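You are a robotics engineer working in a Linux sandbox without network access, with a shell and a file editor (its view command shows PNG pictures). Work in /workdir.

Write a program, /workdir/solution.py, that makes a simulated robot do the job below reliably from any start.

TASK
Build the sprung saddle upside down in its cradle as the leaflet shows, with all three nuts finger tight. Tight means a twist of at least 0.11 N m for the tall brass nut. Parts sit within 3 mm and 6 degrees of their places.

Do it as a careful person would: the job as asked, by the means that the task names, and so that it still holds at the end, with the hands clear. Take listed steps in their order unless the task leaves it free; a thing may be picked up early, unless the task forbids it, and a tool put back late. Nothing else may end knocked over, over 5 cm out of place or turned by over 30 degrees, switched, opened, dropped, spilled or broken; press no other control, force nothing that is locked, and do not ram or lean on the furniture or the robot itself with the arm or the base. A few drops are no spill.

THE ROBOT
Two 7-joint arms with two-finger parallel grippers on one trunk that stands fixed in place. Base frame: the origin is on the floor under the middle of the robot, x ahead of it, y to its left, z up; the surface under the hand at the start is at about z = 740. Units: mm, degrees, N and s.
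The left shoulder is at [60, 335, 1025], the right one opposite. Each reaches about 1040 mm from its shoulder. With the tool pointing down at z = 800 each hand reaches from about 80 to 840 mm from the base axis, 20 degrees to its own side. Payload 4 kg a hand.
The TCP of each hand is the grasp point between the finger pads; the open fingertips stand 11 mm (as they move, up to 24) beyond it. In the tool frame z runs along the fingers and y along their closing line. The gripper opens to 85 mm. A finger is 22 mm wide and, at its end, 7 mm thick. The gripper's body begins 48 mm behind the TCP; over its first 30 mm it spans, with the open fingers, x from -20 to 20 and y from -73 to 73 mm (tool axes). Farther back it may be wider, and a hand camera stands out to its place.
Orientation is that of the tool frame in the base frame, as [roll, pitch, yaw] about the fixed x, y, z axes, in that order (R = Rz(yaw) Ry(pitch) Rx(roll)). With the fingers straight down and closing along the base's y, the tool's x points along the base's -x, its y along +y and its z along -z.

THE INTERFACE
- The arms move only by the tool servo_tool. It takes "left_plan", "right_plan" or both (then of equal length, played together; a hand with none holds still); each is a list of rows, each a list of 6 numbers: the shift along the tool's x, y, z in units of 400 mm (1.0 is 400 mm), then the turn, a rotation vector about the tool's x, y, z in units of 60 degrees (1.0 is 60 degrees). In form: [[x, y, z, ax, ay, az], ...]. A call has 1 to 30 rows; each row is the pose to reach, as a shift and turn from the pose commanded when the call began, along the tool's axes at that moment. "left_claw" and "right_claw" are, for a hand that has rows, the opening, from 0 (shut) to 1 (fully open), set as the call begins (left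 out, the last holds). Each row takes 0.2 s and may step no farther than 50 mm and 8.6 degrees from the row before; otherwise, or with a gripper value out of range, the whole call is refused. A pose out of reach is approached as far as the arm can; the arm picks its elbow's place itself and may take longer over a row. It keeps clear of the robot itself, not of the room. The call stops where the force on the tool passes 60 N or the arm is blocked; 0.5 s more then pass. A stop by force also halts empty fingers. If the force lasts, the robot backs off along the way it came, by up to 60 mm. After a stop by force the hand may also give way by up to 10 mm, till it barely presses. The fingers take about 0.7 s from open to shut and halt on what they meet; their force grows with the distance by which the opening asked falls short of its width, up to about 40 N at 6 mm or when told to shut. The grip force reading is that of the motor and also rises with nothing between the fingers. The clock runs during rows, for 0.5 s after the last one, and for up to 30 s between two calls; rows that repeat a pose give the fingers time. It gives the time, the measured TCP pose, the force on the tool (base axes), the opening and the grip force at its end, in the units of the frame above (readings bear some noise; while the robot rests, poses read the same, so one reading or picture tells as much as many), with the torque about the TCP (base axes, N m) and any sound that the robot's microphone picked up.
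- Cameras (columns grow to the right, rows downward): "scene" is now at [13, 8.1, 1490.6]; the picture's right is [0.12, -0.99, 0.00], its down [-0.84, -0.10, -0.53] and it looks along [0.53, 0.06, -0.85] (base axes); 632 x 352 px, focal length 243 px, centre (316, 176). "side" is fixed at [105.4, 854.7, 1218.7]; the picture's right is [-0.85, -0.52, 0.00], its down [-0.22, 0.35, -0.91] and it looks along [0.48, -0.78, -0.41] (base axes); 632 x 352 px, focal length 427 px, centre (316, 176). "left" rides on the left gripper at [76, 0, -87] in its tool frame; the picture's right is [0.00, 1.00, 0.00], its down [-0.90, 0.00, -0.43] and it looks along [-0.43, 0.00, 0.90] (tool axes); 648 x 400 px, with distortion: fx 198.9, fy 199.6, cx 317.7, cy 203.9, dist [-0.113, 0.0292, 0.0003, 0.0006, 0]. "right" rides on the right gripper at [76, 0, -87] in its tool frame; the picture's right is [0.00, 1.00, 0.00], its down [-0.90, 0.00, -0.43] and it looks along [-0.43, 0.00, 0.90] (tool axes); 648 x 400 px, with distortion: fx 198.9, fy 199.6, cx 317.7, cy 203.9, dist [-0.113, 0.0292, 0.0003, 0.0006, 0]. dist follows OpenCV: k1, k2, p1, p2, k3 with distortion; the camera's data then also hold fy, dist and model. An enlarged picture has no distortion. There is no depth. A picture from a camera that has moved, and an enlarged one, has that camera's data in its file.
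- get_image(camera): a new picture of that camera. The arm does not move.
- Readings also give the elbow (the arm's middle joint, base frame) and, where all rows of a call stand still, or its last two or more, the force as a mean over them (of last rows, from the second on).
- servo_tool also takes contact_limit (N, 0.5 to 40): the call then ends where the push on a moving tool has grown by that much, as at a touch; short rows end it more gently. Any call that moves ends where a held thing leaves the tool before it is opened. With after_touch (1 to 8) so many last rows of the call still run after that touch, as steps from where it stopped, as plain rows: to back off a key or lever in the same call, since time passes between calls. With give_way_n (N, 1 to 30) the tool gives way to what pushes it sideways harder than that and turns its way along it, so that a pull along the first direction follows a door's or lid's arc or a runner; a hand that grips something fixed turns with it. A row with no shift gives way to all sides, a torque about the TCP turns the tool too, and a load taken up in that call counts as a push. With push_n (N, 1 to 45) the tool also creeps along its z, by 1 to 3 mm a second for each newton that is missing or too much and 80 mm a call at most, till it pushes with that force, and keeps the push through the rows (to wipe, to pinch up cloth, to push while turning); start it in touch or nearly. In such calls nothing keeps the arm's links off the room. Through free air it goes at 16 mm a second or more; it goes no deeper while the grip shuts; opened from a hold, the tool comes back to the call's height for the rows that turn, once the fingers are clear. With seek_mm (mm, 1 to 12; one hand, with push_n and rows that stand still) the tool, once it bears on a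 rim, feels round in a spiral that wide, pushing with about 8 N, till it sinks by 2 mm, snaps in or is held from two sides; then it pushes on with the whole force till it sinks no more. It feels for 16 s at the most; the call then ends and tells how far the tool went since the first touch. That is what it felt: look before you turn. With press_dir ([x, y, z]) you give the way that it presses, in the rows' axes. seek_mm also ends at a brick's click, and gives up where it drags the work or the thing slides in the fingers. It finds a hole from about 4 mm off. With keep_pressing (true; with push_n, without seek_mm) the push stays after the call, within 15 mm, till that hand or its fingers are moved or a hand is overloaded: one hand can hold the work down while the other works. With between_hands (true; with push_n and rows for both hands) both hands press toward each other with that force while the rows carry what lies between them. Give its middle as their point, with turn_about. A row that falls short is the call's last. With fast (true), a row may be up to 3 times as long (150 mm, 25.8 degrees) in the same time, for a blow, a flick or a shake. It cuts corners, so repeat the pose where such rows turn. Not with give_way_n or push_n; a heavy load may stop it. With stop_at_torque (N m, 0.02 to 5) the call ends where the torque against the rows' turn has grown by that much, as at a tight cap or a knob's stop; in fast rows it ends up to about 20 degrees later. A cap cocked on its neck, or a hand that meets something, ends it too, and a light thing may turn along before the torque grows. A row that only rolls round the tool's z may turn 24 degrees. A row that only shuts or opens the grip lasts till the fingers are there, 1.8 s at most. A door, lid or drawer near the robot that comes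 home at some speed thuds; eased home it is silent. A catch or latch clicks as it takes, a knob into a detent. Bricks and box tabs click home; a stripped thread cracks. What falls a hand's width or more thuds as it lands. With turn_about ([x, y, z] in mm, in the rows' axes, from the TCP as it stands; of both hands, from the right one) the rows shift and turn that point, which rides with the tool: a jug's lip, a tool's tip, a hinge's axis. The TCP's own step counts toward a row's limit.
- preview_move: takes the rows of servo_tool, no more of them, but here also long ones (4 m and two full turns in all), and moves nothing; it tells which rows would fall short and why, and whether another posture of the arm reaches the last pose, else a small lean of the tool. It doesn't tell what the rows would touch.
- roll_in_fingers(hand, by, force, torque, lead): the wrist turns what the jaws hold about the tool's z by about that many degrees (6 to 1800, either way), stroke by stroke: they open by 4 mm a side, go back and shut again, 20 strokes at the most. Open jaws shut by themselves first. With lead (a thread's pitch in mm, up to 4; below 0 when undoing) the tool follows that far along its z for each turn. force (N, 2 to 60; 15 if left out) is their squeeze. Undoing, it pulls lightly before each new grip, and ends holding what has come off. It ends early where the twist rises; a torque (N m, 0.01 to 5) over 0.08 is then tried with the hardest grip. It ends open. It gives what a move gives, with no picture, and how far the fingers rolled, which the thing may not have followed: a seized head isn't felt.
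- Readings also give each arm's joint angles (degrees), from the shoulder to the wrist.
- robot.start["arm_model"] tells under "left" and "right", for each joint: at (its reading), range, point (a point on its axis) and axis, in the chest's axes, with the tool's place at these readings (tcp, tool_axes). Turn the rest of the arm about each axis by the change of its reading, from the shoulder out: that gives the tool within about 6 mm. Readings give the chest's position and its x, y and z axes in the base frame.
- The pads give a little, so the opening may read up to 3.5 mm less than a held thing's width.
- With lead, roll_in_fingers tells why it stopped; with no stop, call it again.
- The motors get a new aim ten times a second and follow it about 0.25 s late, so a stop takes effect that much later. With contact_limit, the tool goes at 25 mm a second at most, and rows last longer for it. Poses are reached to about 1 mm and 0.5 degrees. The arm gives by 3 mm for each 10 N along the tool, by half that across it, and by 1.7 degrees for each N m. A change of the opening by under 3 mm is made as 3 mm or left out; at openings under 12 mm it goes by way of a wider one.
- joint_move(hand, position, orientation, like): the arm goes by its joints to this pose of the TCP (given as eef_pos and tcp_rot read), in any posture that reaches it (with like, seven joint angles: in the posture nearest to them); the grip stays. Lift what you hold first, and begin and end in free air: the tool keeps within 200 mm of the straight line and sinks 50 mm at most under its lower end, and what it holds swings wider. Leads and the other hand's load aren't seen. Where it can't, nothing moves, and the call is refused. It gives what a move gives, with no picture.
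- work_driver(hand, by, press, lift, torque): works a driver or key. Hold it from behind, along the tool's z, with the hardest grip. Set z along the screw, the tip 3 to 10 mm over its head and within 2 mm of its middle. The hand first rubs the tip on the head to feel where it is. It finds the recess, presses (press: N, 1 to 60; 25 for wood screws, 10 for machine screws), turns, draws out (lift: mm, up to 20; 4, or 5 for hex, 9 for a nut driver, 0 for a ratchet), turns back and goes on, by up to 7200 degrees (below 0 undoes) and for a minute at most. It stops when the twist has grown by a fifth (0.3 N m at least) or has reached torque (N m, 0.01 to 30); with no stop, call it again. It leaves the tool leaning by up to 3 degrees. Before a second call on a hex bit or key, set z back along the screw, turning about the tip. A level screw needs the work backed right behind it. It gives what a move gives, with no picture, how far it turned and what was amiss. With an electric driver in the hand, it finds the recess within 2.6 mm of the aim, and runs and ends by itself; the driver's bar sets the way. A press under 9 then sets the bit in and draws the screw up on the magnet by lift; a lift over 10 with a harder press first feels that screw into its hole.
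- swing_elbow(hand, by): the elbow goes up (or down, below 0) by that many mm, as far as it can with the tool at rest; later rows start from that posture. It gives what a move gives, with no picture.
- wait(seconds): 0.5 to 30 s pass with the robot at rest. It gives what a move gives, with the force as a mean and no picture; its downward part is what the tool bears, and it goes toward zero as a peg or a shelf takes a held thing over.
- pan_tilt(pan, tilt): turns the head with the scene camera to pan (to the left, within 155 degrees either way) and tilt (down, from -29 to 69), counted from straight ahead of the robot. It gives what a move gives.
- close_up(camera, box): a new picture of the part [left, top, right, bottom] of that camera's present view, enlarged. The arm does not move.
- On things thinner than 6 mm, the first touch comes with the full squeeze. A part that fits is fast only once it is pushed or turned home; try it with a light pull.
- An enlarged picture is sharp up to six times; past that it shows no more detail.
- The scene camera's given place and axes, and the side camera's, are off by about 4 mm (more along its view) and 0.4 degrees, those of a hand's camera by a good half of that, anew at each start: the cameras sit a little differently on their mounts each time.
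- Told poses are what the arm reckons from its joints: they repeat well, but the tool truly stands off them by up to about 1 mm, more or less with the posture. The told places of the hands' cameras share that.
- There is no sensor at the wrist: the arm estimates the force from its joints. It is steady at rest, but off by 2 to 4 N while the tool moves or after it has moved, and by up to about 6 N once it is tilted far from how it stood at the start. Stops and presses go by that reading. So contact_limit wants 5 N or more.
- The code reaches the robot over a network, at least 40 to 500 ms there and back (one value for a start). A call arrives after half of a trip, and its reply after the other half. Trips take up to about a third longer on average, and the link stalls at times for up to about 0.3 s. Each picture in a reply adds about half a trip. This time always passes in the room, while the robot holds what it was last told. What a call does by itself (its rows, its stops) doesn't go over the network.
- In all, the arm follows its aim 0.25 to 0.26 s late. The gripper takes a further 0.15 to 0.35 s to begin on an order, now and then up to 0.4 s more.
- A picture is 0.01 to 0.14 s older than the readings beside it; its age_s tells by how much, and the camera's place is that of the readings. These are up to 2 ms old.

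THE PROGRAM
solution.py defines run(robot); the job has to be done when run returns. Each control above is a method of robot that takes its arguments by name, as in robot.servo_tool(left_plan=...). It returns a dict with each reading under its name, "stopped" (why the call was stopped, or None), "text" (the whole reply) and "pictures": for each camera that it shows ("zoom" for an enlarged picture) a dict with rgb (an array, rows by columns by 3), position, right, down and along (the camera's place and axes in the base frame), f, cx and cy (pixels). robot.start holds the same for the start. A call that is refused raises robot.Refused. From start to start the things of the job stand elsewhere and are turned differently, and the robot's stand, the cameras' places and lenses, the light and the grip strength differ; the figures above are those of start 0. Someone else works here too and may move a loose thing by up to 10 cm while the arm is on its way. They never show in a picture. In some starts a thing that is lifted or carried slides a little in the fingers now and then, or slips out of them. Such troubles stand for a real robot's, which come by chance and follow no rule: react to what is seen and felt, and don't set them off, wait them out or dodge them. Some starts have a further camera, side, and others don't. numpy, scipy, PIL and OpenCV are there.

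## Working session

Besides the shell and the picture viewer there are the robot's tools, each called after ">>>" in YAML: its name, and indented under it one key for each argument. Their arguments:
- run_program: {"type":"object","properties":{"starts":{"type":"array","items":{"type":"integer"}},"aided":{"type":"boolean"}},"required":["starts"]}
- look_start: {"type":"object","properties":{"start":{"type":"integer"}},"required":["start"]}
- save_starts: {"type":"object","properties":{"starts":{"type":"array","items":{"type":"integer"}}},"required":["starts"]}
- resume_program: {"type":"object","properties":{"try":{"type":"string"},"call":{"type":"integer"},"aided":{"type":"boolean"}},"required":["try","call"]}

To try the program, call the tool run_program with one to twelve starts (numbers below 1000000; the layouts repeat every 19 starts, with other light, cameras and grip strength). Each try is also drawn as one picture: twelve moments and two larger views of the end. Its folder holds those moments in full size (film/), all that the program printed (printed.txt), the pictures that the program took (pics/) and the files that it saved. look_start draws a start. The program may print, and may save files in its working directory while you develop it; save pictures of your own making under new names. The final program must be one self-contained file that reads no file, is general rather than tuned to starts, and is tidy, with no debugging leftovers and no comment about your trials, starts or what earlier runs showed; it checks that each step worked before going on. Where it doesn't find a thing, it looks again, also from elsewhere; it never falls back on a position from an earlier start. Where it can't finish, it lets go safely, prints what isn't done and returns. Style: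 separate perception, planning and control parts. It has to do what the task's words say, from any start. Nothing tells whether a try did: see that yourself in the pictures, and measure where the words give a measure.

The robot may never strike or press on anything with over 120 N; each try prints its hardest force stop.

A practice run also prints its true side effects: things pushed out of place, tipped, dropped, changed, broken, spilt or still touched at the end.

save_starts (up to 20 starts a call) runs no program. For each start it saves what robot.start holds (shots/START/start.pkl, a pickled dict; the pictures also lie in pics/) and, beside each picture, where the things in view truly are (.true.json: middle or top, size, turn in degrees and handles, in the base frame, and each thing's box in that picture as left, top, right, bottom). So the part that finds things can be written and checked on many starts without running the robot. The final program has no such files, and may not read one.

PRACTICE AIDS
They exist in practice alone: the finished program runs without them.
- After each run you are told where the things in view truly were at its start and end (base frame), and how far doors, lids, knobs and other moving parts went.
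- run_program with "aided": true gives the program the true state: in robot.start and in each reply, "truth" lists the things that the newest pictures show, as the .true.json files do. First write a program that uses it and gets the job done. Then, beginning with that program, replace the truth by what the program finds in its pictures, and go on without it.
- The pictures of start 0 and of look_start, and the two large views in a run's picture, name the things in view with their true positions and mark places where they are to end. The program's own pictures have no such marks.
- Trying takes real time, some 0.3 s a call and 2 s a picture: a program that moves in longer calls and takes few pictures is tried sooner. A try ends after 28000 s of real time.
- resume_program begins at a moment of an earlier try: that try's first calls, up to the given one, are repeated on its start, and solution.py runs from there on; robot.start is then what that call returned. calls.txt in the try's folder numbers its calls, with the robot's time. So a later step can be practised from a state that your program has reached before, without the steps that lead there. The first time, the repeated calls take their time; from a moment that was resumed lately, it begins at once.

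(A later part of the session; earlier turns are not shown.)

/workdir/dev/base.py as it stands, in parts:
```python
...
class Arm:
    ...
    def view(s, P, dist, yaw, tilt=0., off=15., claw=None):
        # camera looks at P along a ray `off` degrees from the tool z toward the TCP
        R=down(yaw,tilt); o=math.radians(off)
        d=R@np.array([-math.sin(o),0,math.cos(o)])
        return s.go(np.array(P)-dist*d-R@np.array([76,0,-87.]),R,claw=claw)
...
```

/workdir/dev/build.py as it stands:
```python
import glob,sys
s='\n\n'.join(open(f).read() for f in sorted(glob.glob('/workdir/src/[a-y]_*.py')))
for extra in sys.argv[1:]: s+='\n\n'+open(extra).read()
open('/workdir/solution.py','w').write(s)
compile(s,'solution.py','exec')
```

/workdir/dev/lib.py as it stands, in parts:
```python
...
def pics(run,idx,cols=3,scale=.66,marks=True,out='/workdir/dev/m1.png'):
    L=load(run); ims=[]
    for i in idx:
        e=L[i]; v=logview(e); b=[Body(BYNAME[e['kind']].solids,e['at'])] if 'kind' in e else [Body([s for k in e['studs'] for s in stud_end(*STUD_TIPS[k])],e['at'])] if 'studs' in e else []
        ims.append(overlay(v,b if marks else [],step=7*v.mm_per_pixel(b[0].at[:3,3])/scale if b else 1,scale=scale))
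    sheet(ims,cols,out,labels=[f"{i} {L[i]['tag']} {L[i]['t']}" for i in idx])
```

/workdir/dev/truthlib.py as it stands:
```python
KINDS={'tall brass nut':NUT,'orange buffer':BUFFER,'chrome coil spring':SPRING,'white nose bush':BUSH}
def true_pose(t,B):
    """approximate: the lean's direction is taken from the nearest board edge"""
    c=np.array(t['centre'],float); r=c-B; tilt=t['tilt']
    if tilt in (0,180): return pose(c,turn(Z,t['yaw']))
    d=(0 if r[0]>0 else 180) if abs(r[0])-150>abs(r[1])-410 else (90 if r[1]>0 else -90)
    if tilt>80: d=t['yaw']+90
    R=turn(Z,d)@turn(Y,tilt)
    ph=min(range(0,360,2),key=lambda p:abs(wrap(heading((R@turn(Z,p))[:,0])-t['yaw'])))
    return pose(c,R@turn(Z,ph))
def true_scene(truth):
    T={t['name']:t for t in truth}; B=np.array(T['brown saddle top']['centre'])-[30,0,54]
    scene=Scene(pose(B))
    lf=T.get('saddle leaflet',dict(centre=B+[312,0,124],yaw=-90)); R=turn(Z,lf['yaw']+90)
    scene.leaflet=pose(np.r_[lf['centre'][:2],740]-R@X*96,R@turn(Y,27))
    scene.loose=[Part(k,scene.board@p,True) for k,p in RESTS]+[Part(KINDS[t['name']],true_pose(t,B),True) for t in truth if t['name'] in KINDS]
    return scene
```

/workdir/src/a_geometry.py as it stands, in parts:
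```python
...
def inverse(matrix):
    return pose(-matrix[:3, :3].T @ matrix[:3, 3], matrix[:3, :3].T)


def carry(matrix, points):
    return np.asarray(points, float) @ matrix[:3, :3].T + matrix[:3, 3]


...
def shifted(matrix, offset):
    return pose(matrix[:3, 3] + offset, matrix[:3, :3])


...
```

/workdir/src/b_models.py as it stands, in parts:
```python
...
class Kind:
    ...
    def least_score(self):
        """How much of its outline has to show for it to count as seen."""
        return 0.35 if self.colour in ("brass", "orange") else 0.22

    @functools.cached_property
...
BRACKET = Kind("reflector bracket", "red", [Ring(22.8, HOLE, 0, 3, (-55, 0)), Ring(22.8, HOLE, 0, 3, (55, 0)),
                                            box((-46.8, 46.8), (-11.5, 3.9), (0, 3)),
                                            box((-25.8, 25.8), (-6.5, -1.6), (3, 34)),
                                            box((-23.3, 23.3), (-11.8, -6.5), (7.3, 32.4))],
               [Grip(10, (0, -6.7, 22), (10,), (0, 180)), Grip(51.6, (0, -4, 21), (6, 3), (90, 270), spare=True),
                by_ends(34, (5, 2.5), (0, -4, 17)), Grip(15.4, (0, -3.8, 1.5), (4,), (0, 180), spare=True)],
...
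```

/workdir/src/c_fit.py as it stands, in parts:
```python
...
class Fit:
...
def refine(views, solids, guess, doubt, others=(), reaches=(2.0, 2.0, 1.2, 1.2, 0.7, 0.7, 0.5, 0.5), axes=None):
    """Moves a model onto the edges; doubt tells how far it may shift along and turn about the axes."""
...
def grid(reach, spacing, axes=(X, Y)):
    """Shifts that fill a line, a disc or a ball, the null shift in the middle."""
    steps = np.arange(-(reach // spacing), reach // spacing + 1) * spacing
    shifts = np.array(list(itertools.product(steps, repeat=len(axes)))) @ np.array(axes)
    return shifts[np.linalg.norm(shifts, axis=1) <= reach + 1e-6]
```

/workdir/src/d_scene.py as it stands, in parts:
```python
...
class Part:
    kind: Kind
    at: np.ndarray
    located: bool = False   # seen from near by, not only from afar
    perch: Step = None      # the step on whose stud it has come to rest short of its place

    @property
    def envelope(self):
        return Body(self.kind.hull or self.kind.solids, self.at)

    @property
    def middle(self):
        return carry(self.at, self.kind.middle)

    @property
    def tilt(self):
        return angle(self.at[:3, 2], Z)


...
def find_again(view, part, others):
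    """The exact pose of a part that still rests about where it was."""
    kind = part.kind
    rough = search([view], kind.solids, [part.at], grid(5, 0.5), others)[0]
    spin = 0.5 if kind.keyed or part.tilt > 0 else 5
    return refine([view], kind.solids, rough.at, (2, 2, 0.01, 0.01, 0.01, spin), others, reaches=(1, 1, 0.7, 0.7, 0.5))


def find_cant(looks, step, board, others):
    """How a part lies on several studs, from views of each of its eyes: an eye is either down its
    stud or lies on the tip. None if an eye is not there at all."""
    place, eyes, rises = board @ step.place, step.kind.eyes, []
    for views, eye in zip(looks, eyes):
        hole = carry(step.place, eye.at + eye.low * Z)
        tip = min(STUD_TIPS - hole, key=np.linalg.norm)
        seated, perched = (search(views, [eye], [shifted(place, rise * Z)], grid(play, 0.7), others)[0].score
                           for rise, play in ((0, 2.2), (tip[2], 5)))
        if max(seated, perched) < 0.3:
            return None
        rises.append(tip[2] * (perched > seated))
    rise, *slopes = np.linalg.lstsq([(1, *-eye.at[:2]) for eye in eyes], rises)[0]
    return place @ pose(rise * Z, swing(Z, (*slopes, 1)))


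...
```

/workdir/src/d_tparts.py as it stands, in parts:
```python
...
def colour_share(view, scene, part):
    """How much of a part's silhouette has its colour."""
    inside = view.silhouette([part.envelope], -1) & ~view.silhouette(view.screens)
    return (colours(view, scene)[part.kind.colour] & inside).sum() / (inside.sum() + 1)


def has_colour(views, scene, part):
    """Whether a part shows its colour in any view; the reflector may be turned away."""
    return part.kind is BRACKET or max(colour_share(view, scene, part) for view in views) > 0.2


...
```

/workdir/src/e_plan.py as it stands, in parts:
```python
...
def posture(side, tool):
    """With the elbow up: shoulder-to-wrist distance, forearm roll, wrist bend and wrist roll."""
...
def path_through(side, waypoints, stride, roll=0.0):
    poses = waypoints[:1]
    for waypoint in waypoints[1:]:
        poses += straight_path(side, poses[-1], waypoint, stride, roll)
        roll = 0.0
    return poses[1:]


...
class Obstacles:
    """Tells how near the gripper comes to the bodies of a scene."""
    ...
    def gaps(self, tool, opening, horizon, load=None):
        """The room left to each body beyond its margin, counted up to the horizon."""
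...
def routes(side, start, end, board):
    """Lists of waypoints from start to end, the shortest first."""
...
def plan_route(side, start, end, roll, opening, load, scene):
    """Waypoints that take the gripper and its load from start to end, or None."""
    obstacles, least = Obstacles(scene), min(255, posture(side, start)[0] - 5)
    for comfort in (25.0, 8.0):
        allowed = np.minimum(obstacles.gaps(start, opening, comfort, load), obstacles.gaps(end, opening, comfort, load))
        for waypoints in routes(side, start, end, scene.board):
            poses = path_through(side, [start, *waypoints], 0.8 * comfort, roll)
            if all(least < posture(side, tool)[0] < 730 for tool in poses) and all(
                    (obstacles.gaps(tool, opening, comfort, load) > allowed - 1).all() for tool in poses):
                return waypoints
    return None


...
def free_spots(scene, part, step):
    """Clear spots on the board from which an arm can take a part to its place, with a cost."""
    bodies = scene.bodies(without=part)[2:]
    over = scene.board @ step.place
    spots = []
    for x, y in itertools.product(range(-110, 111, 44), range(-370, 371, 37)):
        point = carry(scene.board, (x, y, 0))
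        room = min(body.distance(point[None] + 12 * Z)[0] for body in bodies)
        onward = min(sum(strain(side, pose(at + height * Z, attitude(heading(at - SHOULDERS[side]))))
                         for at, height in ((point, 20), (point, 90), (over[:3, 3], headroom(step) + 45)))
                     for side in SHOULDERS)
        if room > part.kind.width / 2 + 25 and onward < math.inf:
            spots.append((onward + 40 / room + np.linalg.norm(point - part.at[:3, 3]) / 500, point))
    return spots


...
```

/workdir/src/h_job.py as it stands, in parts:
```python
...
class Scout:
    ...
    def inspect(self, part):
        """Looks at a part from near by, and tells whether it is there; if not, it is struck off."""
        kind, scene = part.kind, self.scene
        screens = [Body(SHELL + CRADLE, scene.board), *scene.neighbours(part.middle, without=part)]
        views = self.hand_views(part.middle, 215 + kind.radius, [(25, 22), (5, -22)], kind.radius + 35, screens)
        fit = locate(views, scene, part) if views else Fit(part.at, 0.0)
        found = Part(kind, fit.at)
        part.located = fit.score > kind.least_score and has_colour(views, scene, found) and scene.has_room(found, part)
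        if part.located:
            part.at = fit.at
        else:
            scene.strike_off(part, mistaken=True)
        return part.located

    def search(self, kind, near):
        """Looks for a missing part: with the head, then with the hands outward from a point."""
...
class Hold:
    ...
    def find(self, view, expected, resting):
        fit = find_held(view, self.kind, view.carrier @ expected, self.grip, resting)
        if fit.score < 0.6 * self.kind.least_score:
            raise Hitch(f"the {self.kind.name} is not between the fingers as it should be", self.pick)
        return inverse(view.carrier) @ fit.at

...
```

```bash
cd /workdir; cat dev/t32.py; cat dev/lib.py; grep -n "again" runs/026_start215/trace.txt | head -50
```

```text
import re,glob,collections,numpy as np
np.set_printoptions(precision=2,suppress=True,linewidth=200)
T=collections.defaultdict(list);F=collections.defaultdict(list); O=collections.defaultdict(list)
for f in sorted(glob.glob('/workdir/runs/02[2-9]_*/trace.txt')+glob.glob('/workdir/runs/03*/trace.txt')):
    kind=None
    for l in open(f):
        m=re.search(r'-- plan_\w+ .*?(?:stud|studs) ([a-z ]+) \[',l)
        if m: kind=m[1]
        m=re.search(r'locate ([a-z ]+) ([\d.]+) .*colour \[(.*?)\] \| true \[(.*?)\]',l)
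        if m:
            c=list(map(float,m[3].split(','))); d=np.linalg.norm(list(map(float,m[4].split())))
            (T if d<7 else F)[m[1]].append((float(m[2]),min(c),max(c),d,f.split('/')[-2][-3:]))
        m=re.search(r'  (again|held|studs) ([\d.]+) ',l)
        if m: O[m[1],kind].append(float(m[2]))
        m=re.search(r'fitted ([a-z ]+) ([\d.]+) ',l)
        if m: O['fitted',m[1]].append(float(m[2]))
for k in T:
    t=np.array([x[:3] for x in T[k]]); print(k,len(t),'TRUE low score',np.sort(t[:,0])[:5],'min col',np.sort(t[:,1])[:6],'max col',np.sort(t[:,2])[:5])
    print('     false',len(F[k]),[x[:3] for x in sorted(F[k],key=lambda x:-x[0]*(x[1]+x[2]))[:7]])
for k in sorted(O,key=str): print(k,len(O[k]),np.sort(O[k])[:9],np.median(O[k]))
import glob,pickle,sys,time
for _f in sorted(glob.glob('/workdir/src/[a-y]_*.py')): exec(compile(open(_f).read(),_f,'exec'))
np.set_printoptions(precision=2,suppress=True,linewidth=160)
def overlay(view, bodies, step=1.0, crop=None, scale=1, others=(), gamma=0.8):
    im=np.ascontiguousarray((255*(view.rgb[:,:,::-1]/255.)**gamma).astype(np.uint8)); o=np.zeros(2)
    if crop is not None:
        P,r=crop; c=view.pixels(np.array(P,float)); r=r/view.mm_per_pixel(np.array(P,float))
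        scale=scale/(2*r); o=c-r
        M=np.array([[scale,0,-o[0]*scale],[0,scale,-o[1]*scale]]); n=int(round(2*r*scale))
        im=cv2.warpAffine(im,M,(n,n),flags=cv2.INTER_CUBIC)
    elif scale!=1: im=cv2.warpAffine(im,np.array([[scale,0,0],[0,scale,0.]]),(int(im.shape[1]*scale),int(im.shape[0]*scale)),flags=cv2.INTER_CUBIC)
    for k,b in enumerate(bodies):
        _,px,_=view.outline(b,step,others)
        for p in (px-o)*scale: cv2.circle(im,(int(p[0]*16),int(p[1]*16)),10,[(255,0,255),(255,255,0),(0,255,0)][k%3],-1,cv2.LINE_AA,4)
    return im
def sheet(ims,cols,out='/workdir/dev/m1.png',labels=None):
    h=max(i.shape[0] for i in ims); w=max(i.shape[1] for i in ims); rows=(len(ims)+cols-1)//cols
    M=np.zeros((rows*h,cols*w,3),np.uint8)
    for k,i in enumerate(ims):
        M[k//cols*h:k//cols*h+i.shape[0],k%cols*w:k%cols*w+i.shape[1]]=i
        if labels: cv2.putText(M,str(labels[k]),(k%cols*w+3,k//cols*h+14),0,0.45,(0,255,255),1)
    cv2.imwrite(out,M)
def show(T): return np.round(T[:3,3],2), np.round(turn_vector(T[:3,:3]),2)
def plane(view, O, U, V, ur, vr, s=4., grid=10, gamma=.7):
    us=np.arange(ur[0],ur[1],1/s); vs=np.arange(vr[0],vr[1],1/s)
    uu,vv=np.meshgrid(us,vs)
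    P=np.array(O,float)+uu[...,None]*np.array(U,float)+vv[...,None]*np.array(V,float)
    px=view.pixels(P).astype(np.float32)
    im=cv2.remap((255*(view.rgb[:,:,::-1]/255.)**gamma).astype(np.uint8),px,None,cv2.INTER_CUBIC)
    if grid:
        o=im.copy()
        for u in range(int(np.ceil(ur[0]/grid))*grid,int(ur[1]),grid):
            x=int((u-ur[0])*s); cv2.line(o,(x,0),(x,o.shape[0]),(0,255,255),1)
        for v in range(int(np.ceil(vr[0]/grid))*grid,int(vr[1]),grid):
            y=int((v-vr[0])*s); cv2.line(o,(0,y),(o.shape[1],y),(0,255,255),1)
        im=cv2.addWeighted(im,.8,o,.2,0)
        for u in range(int(np.ceil(ur[0]/grid/2))*grid*2,int(ur[1]),grid*2): cv2.putText(im,str(u),(int((u-ur[0])*s),10),0,.35,(0,0,255))
        for v in range(int(np.ceil(vr[0]/grid/2))*grid*2,int(vr[1]),grid*2): cv2.putText(im,str(v),(0,int((v-vr[0])*s)),0,.35,(0,0,255))
    return im
def fit_dims(views, make, p0, sig, reaches=(3,3,2,2,1,1,.7,.7,.5,.5), step=0.7, others=()):
    """make(params dict)->list of Body. Fits params by moving edge samples (nearest neighbour correspondence)."""
    keys=[k for k in sig]; p=dict(p0)
    from scipy.spatial import cKDTree
    for reach in reaches:
        A=[];b=[];W=[]
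        for v in views:
            for bi,body in enumerate(make(p)):
                pts,off,sl,w=edge_equations(v,body,step,reach,others)
                if not len(pts): continue
                def allpts(B):
                    e=carry(inverse(B.at),v.eye); ed=[x for s in B.solids for x in s.edges(e,step)]
                    return carry(B.at,np.vstack([x[0] for x in ed]))
                base=allpts(body); idx=cKDTree(base).query(pts)[1]; J=[]
                for k in keys:
                    for h in (1e-4,-1e-4):
                        q=dict(p); q[k]+=h; n=allpts(make(q)[bi])
                        if len(n)==len(base): break
                    J.append(((n-base)[idx]*sl).sum(1)/h if len(n)==len(base) else np.zeros(len(idx)))
                A.append(np.array(J).T); b.append(off); W.append(w)
        A=np.vstack(A); b=np.concatenate(b); W=np.concatenate(W)
        S=np.diag([1/sig[k]**2 for k in keys]); d=np.array([p[k]-p0[k] for k in keys])
        x=np.linalg.solve(A.T@(A*W[:,None])/.09+S,A.T@(b*W)/.09-S@d)
        for k,dx in zip(keys,x): p[k]+=dx
    print('score',np.sqrt(W).mean(),{k:round(float(p[k]),2) for k in keys})
    return p
def logs(pattern='00[67]_start*'):
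    for f in sorted(glob.glob(f'/workdir/runs/{pattern}/log.pkl')):
        D=pickle.load(open(f,'rb')); D['name']=f.split('/')[-2]; yield D
CIT=pose((75.75,0,-86.5),turn(Y,-25.47)@turn(Z,90))
def handview(e,mount=None):
    v=View(e['pic'],e['tool'],CIT@(pose() if mount is None else mount),[Body(fingers(e['opening']+.5),e['tool'])]); return v
def headview(e,mount=None): return View(e['pic'],told_pose(e['pic']),pose() if mount is None else mount)
exec(open('/workdir/dev/truthlib.py').read())
def layout(s):
    import json
    seen={}
    for f in glob.glob(f'/workdir/shots/{s}/pics/*.true.json'):
        for t in json.load(open(f))['things']: seen[(t['name'],tuple(t['centre']))]=t
    return list(seen.values())
def unjpg(p): return dict(p,rgb=cv2.imdecode(p['rgb'],1)) if p['rgb'].ndim<3 else p
def logview(e): return View(unjpg(e['pic']),e['carrier'],e['mount'],[Body(fingers(e['opening']+.5),e['carrier'])] if 'opening' in e else [])
BYNAME={k.name:k for k in (SEAT,CAP,BUFFER,BUSH,SPRING,NUT,FRAME,BRACKET)}
def logsheet(run,tags=None,cols=4,scale=.5,sel=slice(None),out='/workdir/dev/m1.png'):
    L=[e for e in pickle.load(open(f'/workdir/runs/{run}/log.pkl','rb')) if tags is None or e['tag'] in tags][sel]; ims=[]
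    for e in L:
        v=logview(e); b=[Body(BYNAME[e['kind']].solids,e['at'])] if 'kind' in e else [Body([s for k in e['studs'] for s in stud_end(*STUD_TIPS[k])],e['at'])] if 'studs' in e else []
        ims.append(overlay(v,b,step=5*v.mm_per_pixel(b[0].at[:3,3])/scale if b else 1,scale=scale))
    sheet(ims,cols,out,labels=[e['tag'] for e in L])

def load(run):
    return pickle.load(open(glob.glob(f'/workdir/runs/{run}*/log.pkl')[0],'rb'))
def unsnap(d):
    s=Scene(d['board']); s.leaflet=d['leaflet']; s.loose=[Part(BYNAME[k],at,l) for k,at,l in d['loose']]; s.fitted=[Part(BYNAME[k],at,True) for k,at in d['fitted']]; return s
def pics(run,idx,cols=3,scale=.66,marks=True,out='/workdir/dev/m1.png'):
    L=load(run); ims=[]
    for i in idx:
        e=L[i]; v=logview(e); b=[Body(BYNAME[e['kind']].solids,e['at'])] if 'kind' in e else [Body([s for k in e['studs'] for s in stud_end(*STUD_TIPS[k])],e['at'])] if 'studs' in e else []
        ims.append(overlay(v,b if marks else [],step=7*v.mm_per_pixel(b[0].at[:3,3])/scale if b else 1,scale=scale))
    sheet(ims,cols,out,labels=[f"{i} {L[i]['tag']} {L[i]['t']}" for i in idx])
11:  55.6 board_again 0.62 [ 3.37  3.36 -4.37  0.08  0.07  0.23] # 10
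16:  71.8   again 0.38 [ 0.98  0.03 -0.  ] | true [-1.51 -0.33 -0.95] tilt 0 # 22
24: 103.0   again 0.35 [ 0.98 -0.23 -0.  ] | true [-1.51  0.13 -0.91] tilt 0 # 28
36: 159.9   again 0.72 [0.88 0.43 0.  ] | true [-1.55 -1.04 -0.78] tilt 0 # 38
44: 200.2   again 0.74 [ 0.18 -0.23 -0.  ] | true [-1.73  1.23 -0.78] tilt 0 # 44
57: 249.7   again 0.26 [1.08 1.01 0.  ] | true [-1.13  0.75  1.19] tilt 21 # 54
63: 277.3   again 0.40 [-0.08  0.04 -0.  ] | true [-0.98  0.44 -0.99] tilt 0 # 60
73: 313.1   again 0.38 [ 0.49  0.07 -0.  ] | true [-0.53  0.42  0.44] tilt 15 # 66
79: 338.8   again 0.42 [ 0.03 -0.4   0.  ] | true [-0.99  0.82 -0.98] tilt 0 # 72
87: 372.0   again 0.38 [ 1.1  -0.49 -0.  ] | true [-1.41  0.19 -1.44] tilt 0 # 78
95: 402.0   again 0.40 [ 1.15 -0.41 -0.  ] | true [-1.46  0.31 -1.4 ] tilt 0 # 84
104: 439.2   again 0.63 [ 0.43 -0.43 -0.  ] | true [-1.55  1.33 -0.98] tilt 0 # 92
107: 454.7 board_again 0.63 [-0.35 -0.04 -0.01 -0.   -0.   -0.  ] # 93
112: 466.8   again 0.62 [ 0.04 -0.31 -0.  ] | true [-1.03  1.75 -0.98] tilt 0 # 104
120: 505.4   again 0.55 [-0.75 -0.22 -0.  ] | true [-89.12   0.02 -13.96] tilt 0 # 110
133: 551.9   again 0.48 [-1.75 -0.39 -0.  ] | true [-0.51 -0.06 15.98] tilt 0 # 123
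140: 584.1    * servo_tool {'push_n': 8, 'seek_mm': 3} -> stopped in row 2 (left hand): it sank and bears again, or is held from two sides; the commanded pose is now the measured one [ 31. -86. 137.] z 887.2 F [0.3, -0.5, 0.3] w 10.8 ['the left tool went since the first touch: [0.4, 1.2, -7.3]', 'stopped in row 2 (left hand): it sank and bears again, or is held from two sides; the commanded pose is now the measured one']
148: 615.3   again 0.74 [ 0.92 -0.48  0.  ] | true [-1.7   0.28 -1.42] tilt 0 # 136
166: 853.0   again 0.76 [ 0.77 -0.81  0.  ] | true [-1.77  0.18 -1.48] tilt 0 # 147
185:1090.7   again 0.56 [ 3.26  0.12 -0.  ] | true [-4.81 -0.59 -0.92] tilt 90 # 158
189:1101.2 board_again 0.61 [-0.41 -0.17  0.    0.01 -0.01 -0.18] # 159
194:1121.7   again 0.78 [ 0.38  0.29 -0.  ] | true [-2.12 -0.5  -0.93] tilt 90 # 162
199:1144.8 board_again 0.61 [-0.4  -0.19 -0.01  0.01 -0.01 -0.18] # 165
205:1166.7   again 0.59 [ 1.63 -3.34 -0.  ] | true [-3.21  4.23 -0.92] tilt 90 # 176
208:1179.9 board_again 0.61 [-0.39 -0.17  0.01  0.01 -0.01 -0.18] # 177
223:1276.5   again 0.84 [-1.87  1.89 -0.  ] | true [ 0.5  -2.14 -0.92] tilt 90 # 203
230:1316.2   again 0.83 [-0.08 -0.14  0.  ] | true [-0.64 -0.25 -1.42] tilt 0 # 209
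```

```bash
cd /workdir; sed -n 180,232p runs/026_start215/trace.txt | cut -c1-260; cd dev; python3 -c "
exec(open('lib.py').read())
pics('026_start215',[158,162,176,203],cols=2,scale=.9)"
```

```text
1066.8    * roll_in_fingers {'hand': 'right', 'by': 180.0, 'lead': 1.25, 'torque': 0.2} -> the twist at the wrist rose to the torque asked for [-26. -78. 129.] z 878.6 F [-0.5, 0.2, 0.1] w 22.0 ['fingers rolled: 2.0', 'strokes: 2', 'stopped: the twist at the w
1066.8   fitted nut 0.60 [-0.86  0.05 -1.51] | true [-2.32 -0.44 -0.54] tilt 0 # 156
1076.0   fitted nut 0.79 [-0.92 -0.19 -0.55] | true [-2.32 -0.44 -0.54] tilt 0 # 157
1076.0 -- plan_fitting nut on the nose stud nut [-168. -186.   -2.] None
1076.0 -- plan_standing nut on the nose stud nut [-168. -186.   -2.] right g0 cost 14.8 lean 45/36 drop 4 to [-14. 245.  27.]
1090.7   again 0.56 [ 3.26  0.12 -0.  ] | true [-4.81 -0.59 -0.92] tilt 90 # 158
1094.2    * servo_tool {'contact_limit': 10} -> stopped in row 5 (right hand): the force on the tool changed by as much as was asked; the commanded pose now lies on the row's line, as far along as the tool got [-143. -184.   23.] z 773.0 F [-0.2, 0.0, 0.1] w 2
nut on the nose stud: the fingers met something on their way to the nut
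1094.2 HITCH nut on the nose stud the fingers met something on their way to the nut [-143. -184.   23.] w 28.0
1101.2 board_again 0.61 [-0.41 -0.17  0.    0.01 -0.01 -0.18] # 159
1101.2 TRUTH [([-169.0, -186.0, -3.0], 90), ([83.0, -78.0, 104.0], 0), ([-27.0, -78.0, 104.0], 0)]
1106.8   locate nut 0.43 [-168. -186.   -2.] moved [-3.07 -0.38  0.  ] tilt 90 colour [0.85, 1.0] | true [-1.74 -0.21 -0.93] tilt 90 # 160
1106.8 -- plan_fitting nut on the nose stud nut [-168. -186.   -2.] None
1106.8 -- plan_standing nut on the nose stud nut [-168. -186.   -2.] right g0 cost 15.6 lean 18/54 drop 4 to [ 110. -387.   24.]
1121.7   again 0.78 [ 0.38  0.29 -0.  ] | true [-2.12 -0.5  -0.93] tilt 90 # 162
1130.2   held 0.66 1 [ 0.64 -0.02 -0.21] [-0.   -0.15 -0.  ] w 16.0 | true [-2.77  0.04 -0.93] tilt 90 # 163
1130.2   held 0.66 0 [-0.    0.    0.04] [-0.    0.12 -0.  ] w 16.0 | true [-2.76  0.04 -0.89] tilt 90 # 164
nut on the nose stud: LET GO on purpose
1138.2 HITCH nut on the nose stud LET GO on purpose [ -59. -261.   75.] w 28.0
1144.8 board_again 0.61 [-0.4  -0.19 -0.01  0.01 -0.01 -0.18] # 165
1144.8 TRUTH [([-101.0, -247.0, 6.0], 90), ([83.0, -78.0, 104.0], 0), ([-27.0, -78.0, 104.0], 0)]
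1144.8 sightings nut [(0.54, [-100.0, -247.0, 7.0]), (0.21, [16.0, 76.0, 7.0]), (0.2, [35.0, 379.0, 7.0]), (0.19, [95.0, -276.0, 19.0])] [([-101.0, -247.0, 6.0], 90), ([83.0, -78.0, 104.0], 0), ([-27.0, -78.0, 104.0], 0)] # [166]
1154.0   locate nut 0.55 [-100. -248.    7.] moved [ 0.34 -1.31 -0.  ] tilt 90 colour [0.94, 1.0] | true [-1.57  0.88 -0.92] tilt 90 # 174
1154.0 -- plan_fitting nut on the nose stud nut [-100. -248.    7.] None
1154.0 -- plan_standing nut on the nose stud nut [-100. -248.    7.] right g0 cost 14.0 lean 45/36 drop 4 to [-14. 245.  27.]
1166.7   again 0.59 [ 1.63 -3.34 -0.  ] | true [-3.21  4.23 -0.92] tilt 90 # 176
nut on the nose stud: the fingers did not close on the nut
1173.0 HITCH nut on the nose stud the fingers did not close on the nut [ -91. -264.   26.] w 0.0
1179.9 board_again 0.61 [-0.39 -0.17  0.01  0.01 -0.01 -0.18] # 177
1179.9 TRUTH [([-104.0, -241.0, 6.0], 90), ([83.0, -78.0, 104.0], 0), ([-27.0, -78.0, 104.0], 0)]
1179.9 sightings nut [(0.21, [16.0, 76.0, 7.0]), (0.2, [32.0, 382.0, 19.0]), (0.2, [25.0, -276.0, 19.0]), (0.2, [95.0, -276.0, 19.0])] [([-104.0, -241.0, 6.0], 90), ([83.0, -78.0, 104.0], 0), ([-27.0, -78.0, 104.0], 0)] # [178]
1193.9    * swing_elbow {'hand': 'right', 'by': 200} -> None [-61.  47. 105.] z 855.2 F [-0.3, 2.1, -0.9] w 50.0 []
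1197.0   locate nut 0.43 [29. 80. 48.] moved [13.48  4.04 41.  ] tilt 38 colour [0.0, 0.0] | true [  53.59 -158.84   56.07] tilt 0 # 186
1209.1   locate nut 0.23 [ 29. 387.   7.] moved [ -2.34   5.02 -11.83] tilt 75 colour [0.0, 0.0] | true [  53.39 -465.53   96.91] tilt 0 # 188
1219.1   locate nut 0.24 [  36. -288.    7.] moved [ 10.81 -11.2  -12.  ] tilt 90 colour [0.0, 0.0] | true [-140.32   46.15   -0.93] tilt 90 # 190
1225.5   locate nut 0.06 [ -78. -298.    7.] moved [-0.15 -8.78 -3.  ] tilt 90 colour [0.0, 0.0] | true [-26.55  56.08  -0.93] tilt 90 # 192
1232.2   locate nut 0.22 [  94. -282.    9.] moved [ -0.36  -5.16 -10.45] tilt 75 colour [0.0, 0.0] | true [-198.56   40.11   -2.47] tilt 90 # 194
1241.5   locate nut 0.24 [-112.  245.    5.] moved [  4.02   1.39 -14.5 ] tilt 0 colour [0.0, 0.0] | true [  84.64 -323.39   98.57] tilt 0 # 196
1249.3   locate nut 0.34 [ 66. -72.  10.] moved [  8.    -9.88 -84.43] tilt 84 colour [0.0, 0.0] | true [16.25 -6.93 94.46] tilt 0 # 198
1258.9 sightings nut [(0.14, [-103.0, -242.0, 7.0])] [([-104.0, -241.0, 6.0], 90), ([83.0, -78.0, 104.0], 0), ([-27.0, -78.0, 104.0], 0)] # [200]
1263.2   locate nut 0.63 [-103. -241.    7.] moved [-0.08  0.37 -0.  ] tilt 90 colour [0.95, 1.0] | true [-1.37 -0.25 -0.92] tilt 90 # 201
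1263.2 -- plan_fitting nut on the nose stud nut [-103. -241.    7.] None
1263.2 -- plan_standing nut on the nose stud nut [-103. -241.    7.] right g0 cost 14.3 lean 27/45 drop 2 to [-14. 245.  25.]
1276.5   again 0.84 [-1.87  1.89 -0.  ] | true [ 0.5  -2.14 -0.92] tilt 90 # 203
1283.0   held 0.65 1 [ 0.55  0.01 -0.28] [ 0.   -0.26 -0.  ] w 16.0 | true [ 0.9  -2.63 -0.92] tilt 90 # 204
1283.0   held 0.65 0 [-0.    0.    0.05] [ 0.    0.17 -0.  ] w 16.0 | true [ 0.88 -2.61 -0.88] tilt 90 # 205
1295.7    * swing_elbow {'hand': 'right', 'by': 200} -> None [-14. 245.  54.] z 804.2 F [0.1, -0.3, 0.1] w 16.0 []
1295.7   held 0.70 0 [-0.    0.01  0.07] [ 0.    0.47 -0.  ] w 16.0 | true [-1.22  0.64 -1.74] tilt 18 # 206
1312.7   locate nut 0.63 [-22. 258.   5.] moved [ 0.35 -0.83 -3.71] tilt 0 colour [0.99, 0.91] | true [-0.72 -0.39 -1.42] tilt 0 # 207
1312.7 -- plan_fitting nut on the nose stud nut [-22. 258.   5.] left g0 cost 3.0 lean 0/0 drop 0 to [30. 98. 99.]
1316.2   again 0.83 [-0.08 -0.14  0.  ] | true [-0.64 -0.25 -1.42] tilt 0 # 209
1322.6   held 0.65 1 [ 0.48 -0.1  -0.  ] [ 0.    0.09 -0.  ] w 14.0 | true [-0.75  0.53 -0.42] tilt 0 # 210
1322.6   held 0.65 0 [-0.   -0.01  0.  ] [ 0.    0.01 -0.  ] w 14.0 | true [-0.76  0.52 -0.42] tilt 0 # 211
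```

View /workdir/dev/m1.png

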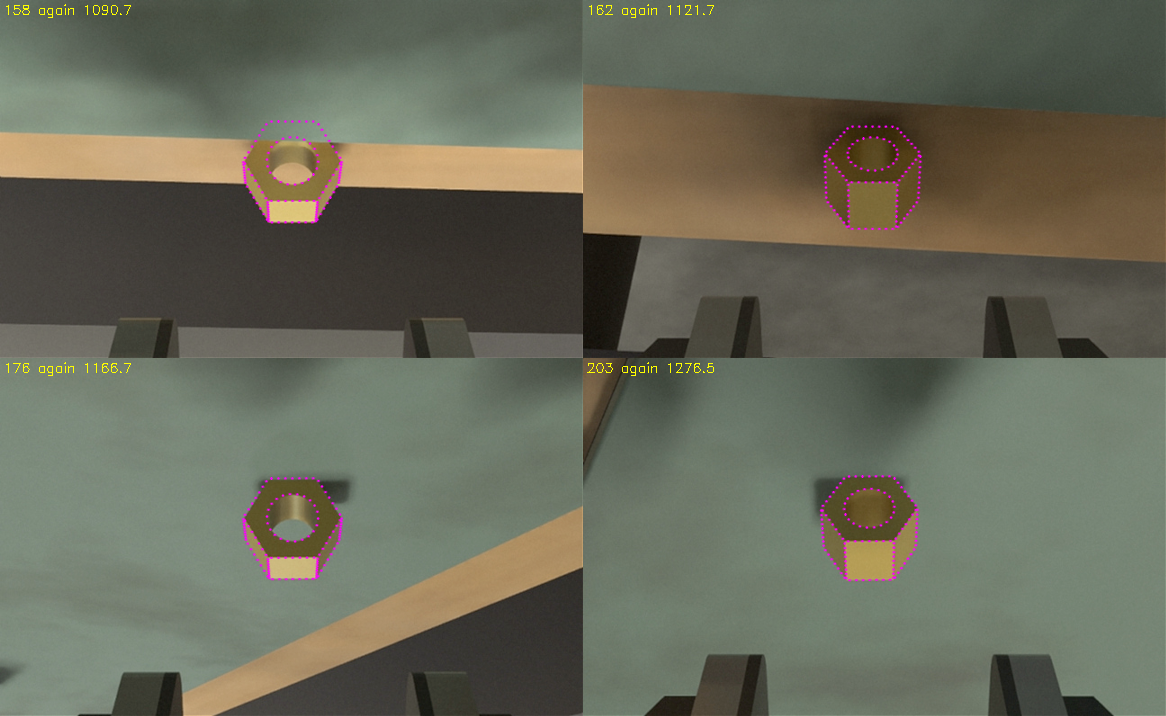

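```bash
cd /workdir; python3 - <<'E'
import re
def sub(f,a,b):
    s=open('src/'+f).read(); assert s.count(a)==1,(f,a,s.count(a)); open('src/'+f,'w').write(s.replace(a,b))
sub('d_scene.py','''    """The exact pose of a part that still rests about where it was."""
    kind = part.kind
    rough = search([view], kind.solids, [part.at], grid(5, 0.5), others)[0]
    spin = 0.5 if kind.keyed or part.tilt > 0 else 5
    return refine([view], kind.solids, rough.at, (2, 2, 0.01, 0.01, 0.01, spin), others, reaches=(1, 1, 0.7, 0.7, 0.5))
''','''    """The exact pose of a part that still rests about where it was. One picture tells its range
    poorly, so it is taken to be as far along the fingers as expected."""
    kind, forward, sight = part.kind, view.carrier[:3, 2], part.middle - view.eye
    rough = search([view], kind.solids, [part.at], grid(5, 0.5), others)[0]
    spin = 0.5 if kind.keyed or part.tilt > 0 else 5
    fit = refine([view], kind.solids, rough.at, (2, 2, 0.01, 0.01, 0.01, spin), others, reaches=(1, 1, 0.7, 0.7, 0.5))
    return Fit(shifted(fit.at, sight * ((part.at - fit.at)[:3, 3] @ forward) / (sight @ forward)), fit.score)
''')
sub('d_scene.py','max(seated, perched) < 0.3','max(seated, perched) < 0.25')
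sub('b_models.py','''        return 0.35 if self.colour in ("brass", "orange") else 0.22
''','''        return 0.35 if self.vivid else 0.16 if self.colour == "chrome" else 0.2
''')
sub('b_models.py','''    @property
    def least_score(self):
''','''    @property
    def vivid(self):
        """Whether it stands out from everything else by its colour."""
        return self.colour in ("brass", "orange")

    @property
    def least_score(self):
''')
sub('d_tparts.py','''    """Whether a part shows its colour in any view; the reflector may be turned away."""
    return part.kind is BRACKET or max(colour_share(view, scene, part) for view in views) > 0.2
''','''    """Whether a part shows its colour in these views; the reflector may be turned away."""
    share = np.mean([colour_share(view, scene, part) for view in views])
    return part.kind is BRACKET or share > (0.45 if part.kind.vivid else 0.2)
''')
sub('h_job.py','part.located = fit.score > kind.least_score and','part.located = fit.score > 0.22 and')
sub('h_job.py','fit.score < 0.6 * self.kind.least_score','fit.score < 0.45 * self.kind.least_score')
sub('e_plan.py','''    """Waypoints that take the gripper and its load from start to end, or None."""
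    obstacles, least = Obstacles(scene), min(255, posture(side, start)[0] - 5)
    for comfort in (25.0, 8.0):
        allowed = np.minimum(obstacles.gaps(start, opening, comfort, load), obstacles.gaps(end, opening, comfort, load))
        for waypoints in routes(side, start, end, scene.board):
            poses = path_through(side, [start, *waypoints], 0.8 * comfort, roll)
            if all(least < posture(side, tool)[0] < 730 for tool in poses) and all(
''','''    """Waypoints that take the gripper and its load from start to end, or None. If it can be helped,
    a load is not carried near the table's front edge."""
    def inward(tool):
        return carry(inverse(scene.board), tool[:3, 3])[0]

    obstacles, least = Obstacles(scene), min(255, posture(side, start)[0] - 5)
    brink = -math.inf if load is None else min(inward(start), inward(end), -110) - 5
    for comfort, front in ((25.0, brink), (8.0, -math.inf)):
        allowed = np.minimum(obstacles.gaps(start, opening, comfort, load), obstacles.gaps(end, opening, comfort, load))
        for waypoints in routes(side, start, end, scene.board):
            poses = path_through(side, [start, *waypoints], 0.8 * comfort, roll)
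            if all(least < posture(side, tool)[0] < 730 and inward(tool) > front for tool in poses) and all(
''')
sub('e_plan.py','spots.append((onward + 40 / room + np.linalg.norm','spots.append((onward + 40 / room + max(0, -x) / 80 + np.linalg.norm')
E
cd dev; python3 t32.py | cut -c1-220
```

```text
nut 153 TRUE low score [0.33 0.34 0.34 0.35 0.35] min col [0.29 0.33 0.33 0.36 0.37 0.37] max col [0.89 0.92 0.92 0.93 0.93]
     false 104 [(0.59, 0.0, 0.6), (0.58, 0.0, 0.58), (0.54, 0.0, 0.62), (0.59, 0.0, 0.56), (0.55, 0.0, 0.58), (0.49, 0.0, 0.62), (0.55, 0.0, 0.55)]
spring seat 5 TRUE low score [0.31 0.4  0.42 0.45 0.46] min col [0.68 0.82 0.93 0.93 0.94] max col [0.93 0.93 0.93 0.94 0.95]
     false 0 []
buffer 77 TRUE low score [0.38 0.39 0.41 0.42 0.42] min col [0.47 0.49 0.51 0.53 0.54 0.63] max col [0.61 0.98 0.99 0.99 0.99]
     false 1 [(0.23, 0.0, 0.0)]
coil spring 99 TRUE low score [0.26 0.26 0.26 0.28 0.28] min col [0.32 0.41 0.42 0.43 0.44 0.46] max col [0.47 0.51 0.52 0.55 0.55]
     false 15 [(0.25, 0.63, 0.69), (0.25, 0.63, 0.68), (0.24, 0.63, 0.67), (0.23, 0.59, 0.76), (0.22, 0.63, 0.7), (0.23, 0.53, 0.58), (0.14, 0.05, 0.12)]
spring cap 3 TRUE low score [0.35 0.36 0.39] min col [0.94 0.95 0.96] max col [0.95 0.96 0.96]
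     false 0 []
nose bush 34 TRUE low score [0.37 0.41 0.41 0.46 0.46] min col [0.59 0.64 0.65 0.66 0.66 0.66] max col [0.8  0.83 0.84 0.85 0.86]
     false 0 []
rail frame 24 TRUE low score [0.37 0.38 0.4  0.4  0.4 ] min col [0.68 0.71 0.76 0.79 0.79 0.8 ] max col [0.82 0.84 0.84 0.9  0.9 ]
     false 12 [(0.18, 0.79, 0.85), (0.16, 0.27, 0.53), (0.19, 0.21, 0.39), (0.2, 0.24, 0.28), (0.17, 0.23, 0.27), (0.14, 0.07, 0.5), (0.12, 0.13, 0.46)]
reflector bracket 10 TRUE low score [0.35 0.5  0.51 0.51 0.51] min col [0.   0.   0.   0.   0.   0.07] max col [0.   0.   0.   0.04 0.1 ]
     false 1 [(0.43, 0.0, 0.04)]
('again', 'buffer') 77 [0.03 0.54 0.63 0.63 0.65 0.65 0.66 0.68 0.68] 0.76
('again', 'coil spring') 98 [0.04 0.21 0.22 0.24 0.25 0.26 0.26 0.26 0.26] 0.35
('again', 'nose bush') 34 [0.53 0.53 0.54 0.55 0.56 0.57 0.58 0.59 0.6 ] 0.635
('again', 'nut') 140 [0.04 0.05 0.45 0.56 0.57 0.59 0.61 0.61 0.62] 0.75
('again', 'rail frame') 57 [0.29 0.3  0.32 0.33 0.35 0.35 0.36 0.36 0.37] 0.49
('again', 'reflector bracket') 40 [0.15 0.23 0.32 0.4  0.42 0.42 0.43 0.44 0.45] 0.48
('again', 'spring cap') 67 [0.31 0.32 0.32 0.32 0.32 0.33 0.33 0.34 0.35] 0.39
('again', 'spring seat') 71 [0.28 0.29 0.29 0.3  0.3  0.31 0.32 0.32 0.32] 0.36
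('fitted', 'buffer') 66 [0.54 0.55 0.56 0.57 0.58 0.61 0.61 0.61 0.63] 0.74
('fitted', 'coil spring') 67 [0.05 0.06 0.25 0.26 0.27 0.29 0.3  0.3  0.3 ] 0.34
('fitted', 'nose bush') 32 [0.53 0.62 0.62 0.63 0.64 0.64 0.64 0.65 0.66] 0.685
('fitted', 'nut') 472 [0.11 0.11 0.11 0.11 0.11 0.11 0.11 0.11 0.12] 0.74
('fitted', 'rail frame') 70 [0.06 0.07 0.08 0.09 0.09 0.09 0.09 0.1  0.1 ] 0.32
('fitted', 'reflector bracket') 29 [0.28 0.3  0.31 0.33 0.37 0.39 0.39 0.39 0.4 ] 0.44
('fitted', 'spring cap') 65 [0.3  0.34 0.41 0.46 0.46 0.48 0.49 0.49 0.5 ] 0.59
('fitted', 'spring seat') 72 [0.03 0.03 0.03 0.03 0.04 0.05 0.33 0.33 0.33] 0.43
('held', 'buffer') 218 [0.41 0.42 0.43 0.44 0.45 0.46 0.47 0.47 0.47] 0.59
('held', 'coil spring') 284 [0.2  0.2  0.22 0.23 0.24 0.24 0.24 0.25 0.25] 0.37
('held', 'nose bush') 98 [0.31 0.33 0.34 0.34 0.34 0.34 0.35 0.35 0.35] 0.46
('held', 'nut') 363 [0.05 0.22 0.23 0.25 0.25 0.27 0.29 0.3  0.31] 0.56
('held', 'rail frame') 171 [0.22 0.22 0.27 0.28 0.29 0.29 0.3  0.31 0.33] 0.48
('held', 'reflector bracket') 112 [0.32 0.33 0.34 0.35 0.35 0.37 0.37 0.37 0.37] 0.43
('held', 'spring cap') 198 [0.35 0.36 0.36 0.37 0.37 0.37 0.37 0.37 0.38] 0.48
('held', 'spring seat') 209 [0.21 0.26 0.26 0.27 0.28 0.3  0.3  0.3  0.31] 0.43
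('studs', 'buffer') 66 [0.54 0.61 0.62 0.64 0.65 0.66 0.66 0.66 0.67] 0.75
('studs', 'coil spring') 66 [0.53 0.67 0.7  0.75 0.75 0.75 0.76 0.76 0.76] 0.82
('studs', 'nose bush') 32 [0.66 0.69 0.71 0.72 0.72 0.73 0.74 0.74 0.74] 0.79
('studs', 'nut') 83 [0.45 0.48 0.48 0.5  0.5  0.51 0.51 0.52 0.53] 0.68
('studs', 'rail frame') 59 [0.   0.   0.   0.   0.   0.07 0.07 0.09 0.1 ] 0.56
('studs', 'reflector bracket') 30 [0.68 0.69 0.7  0.71 0.72 0.72 0.72 0.73 0.73] 0.745
('studs', 'spring cap') 64 [0.59 0.67 0.68 0.68 0.69 0.7  0.7  0.71 0.71] 0.77
('studs', 'spring seat') 66 [0.69 0.7  0.7  0.71 0.71 0.71 0.72 0.72 0.72] 0.78
```

```bash
cd /workdir/dev; python3 build.py trace.py
```

```text
(no output)
```

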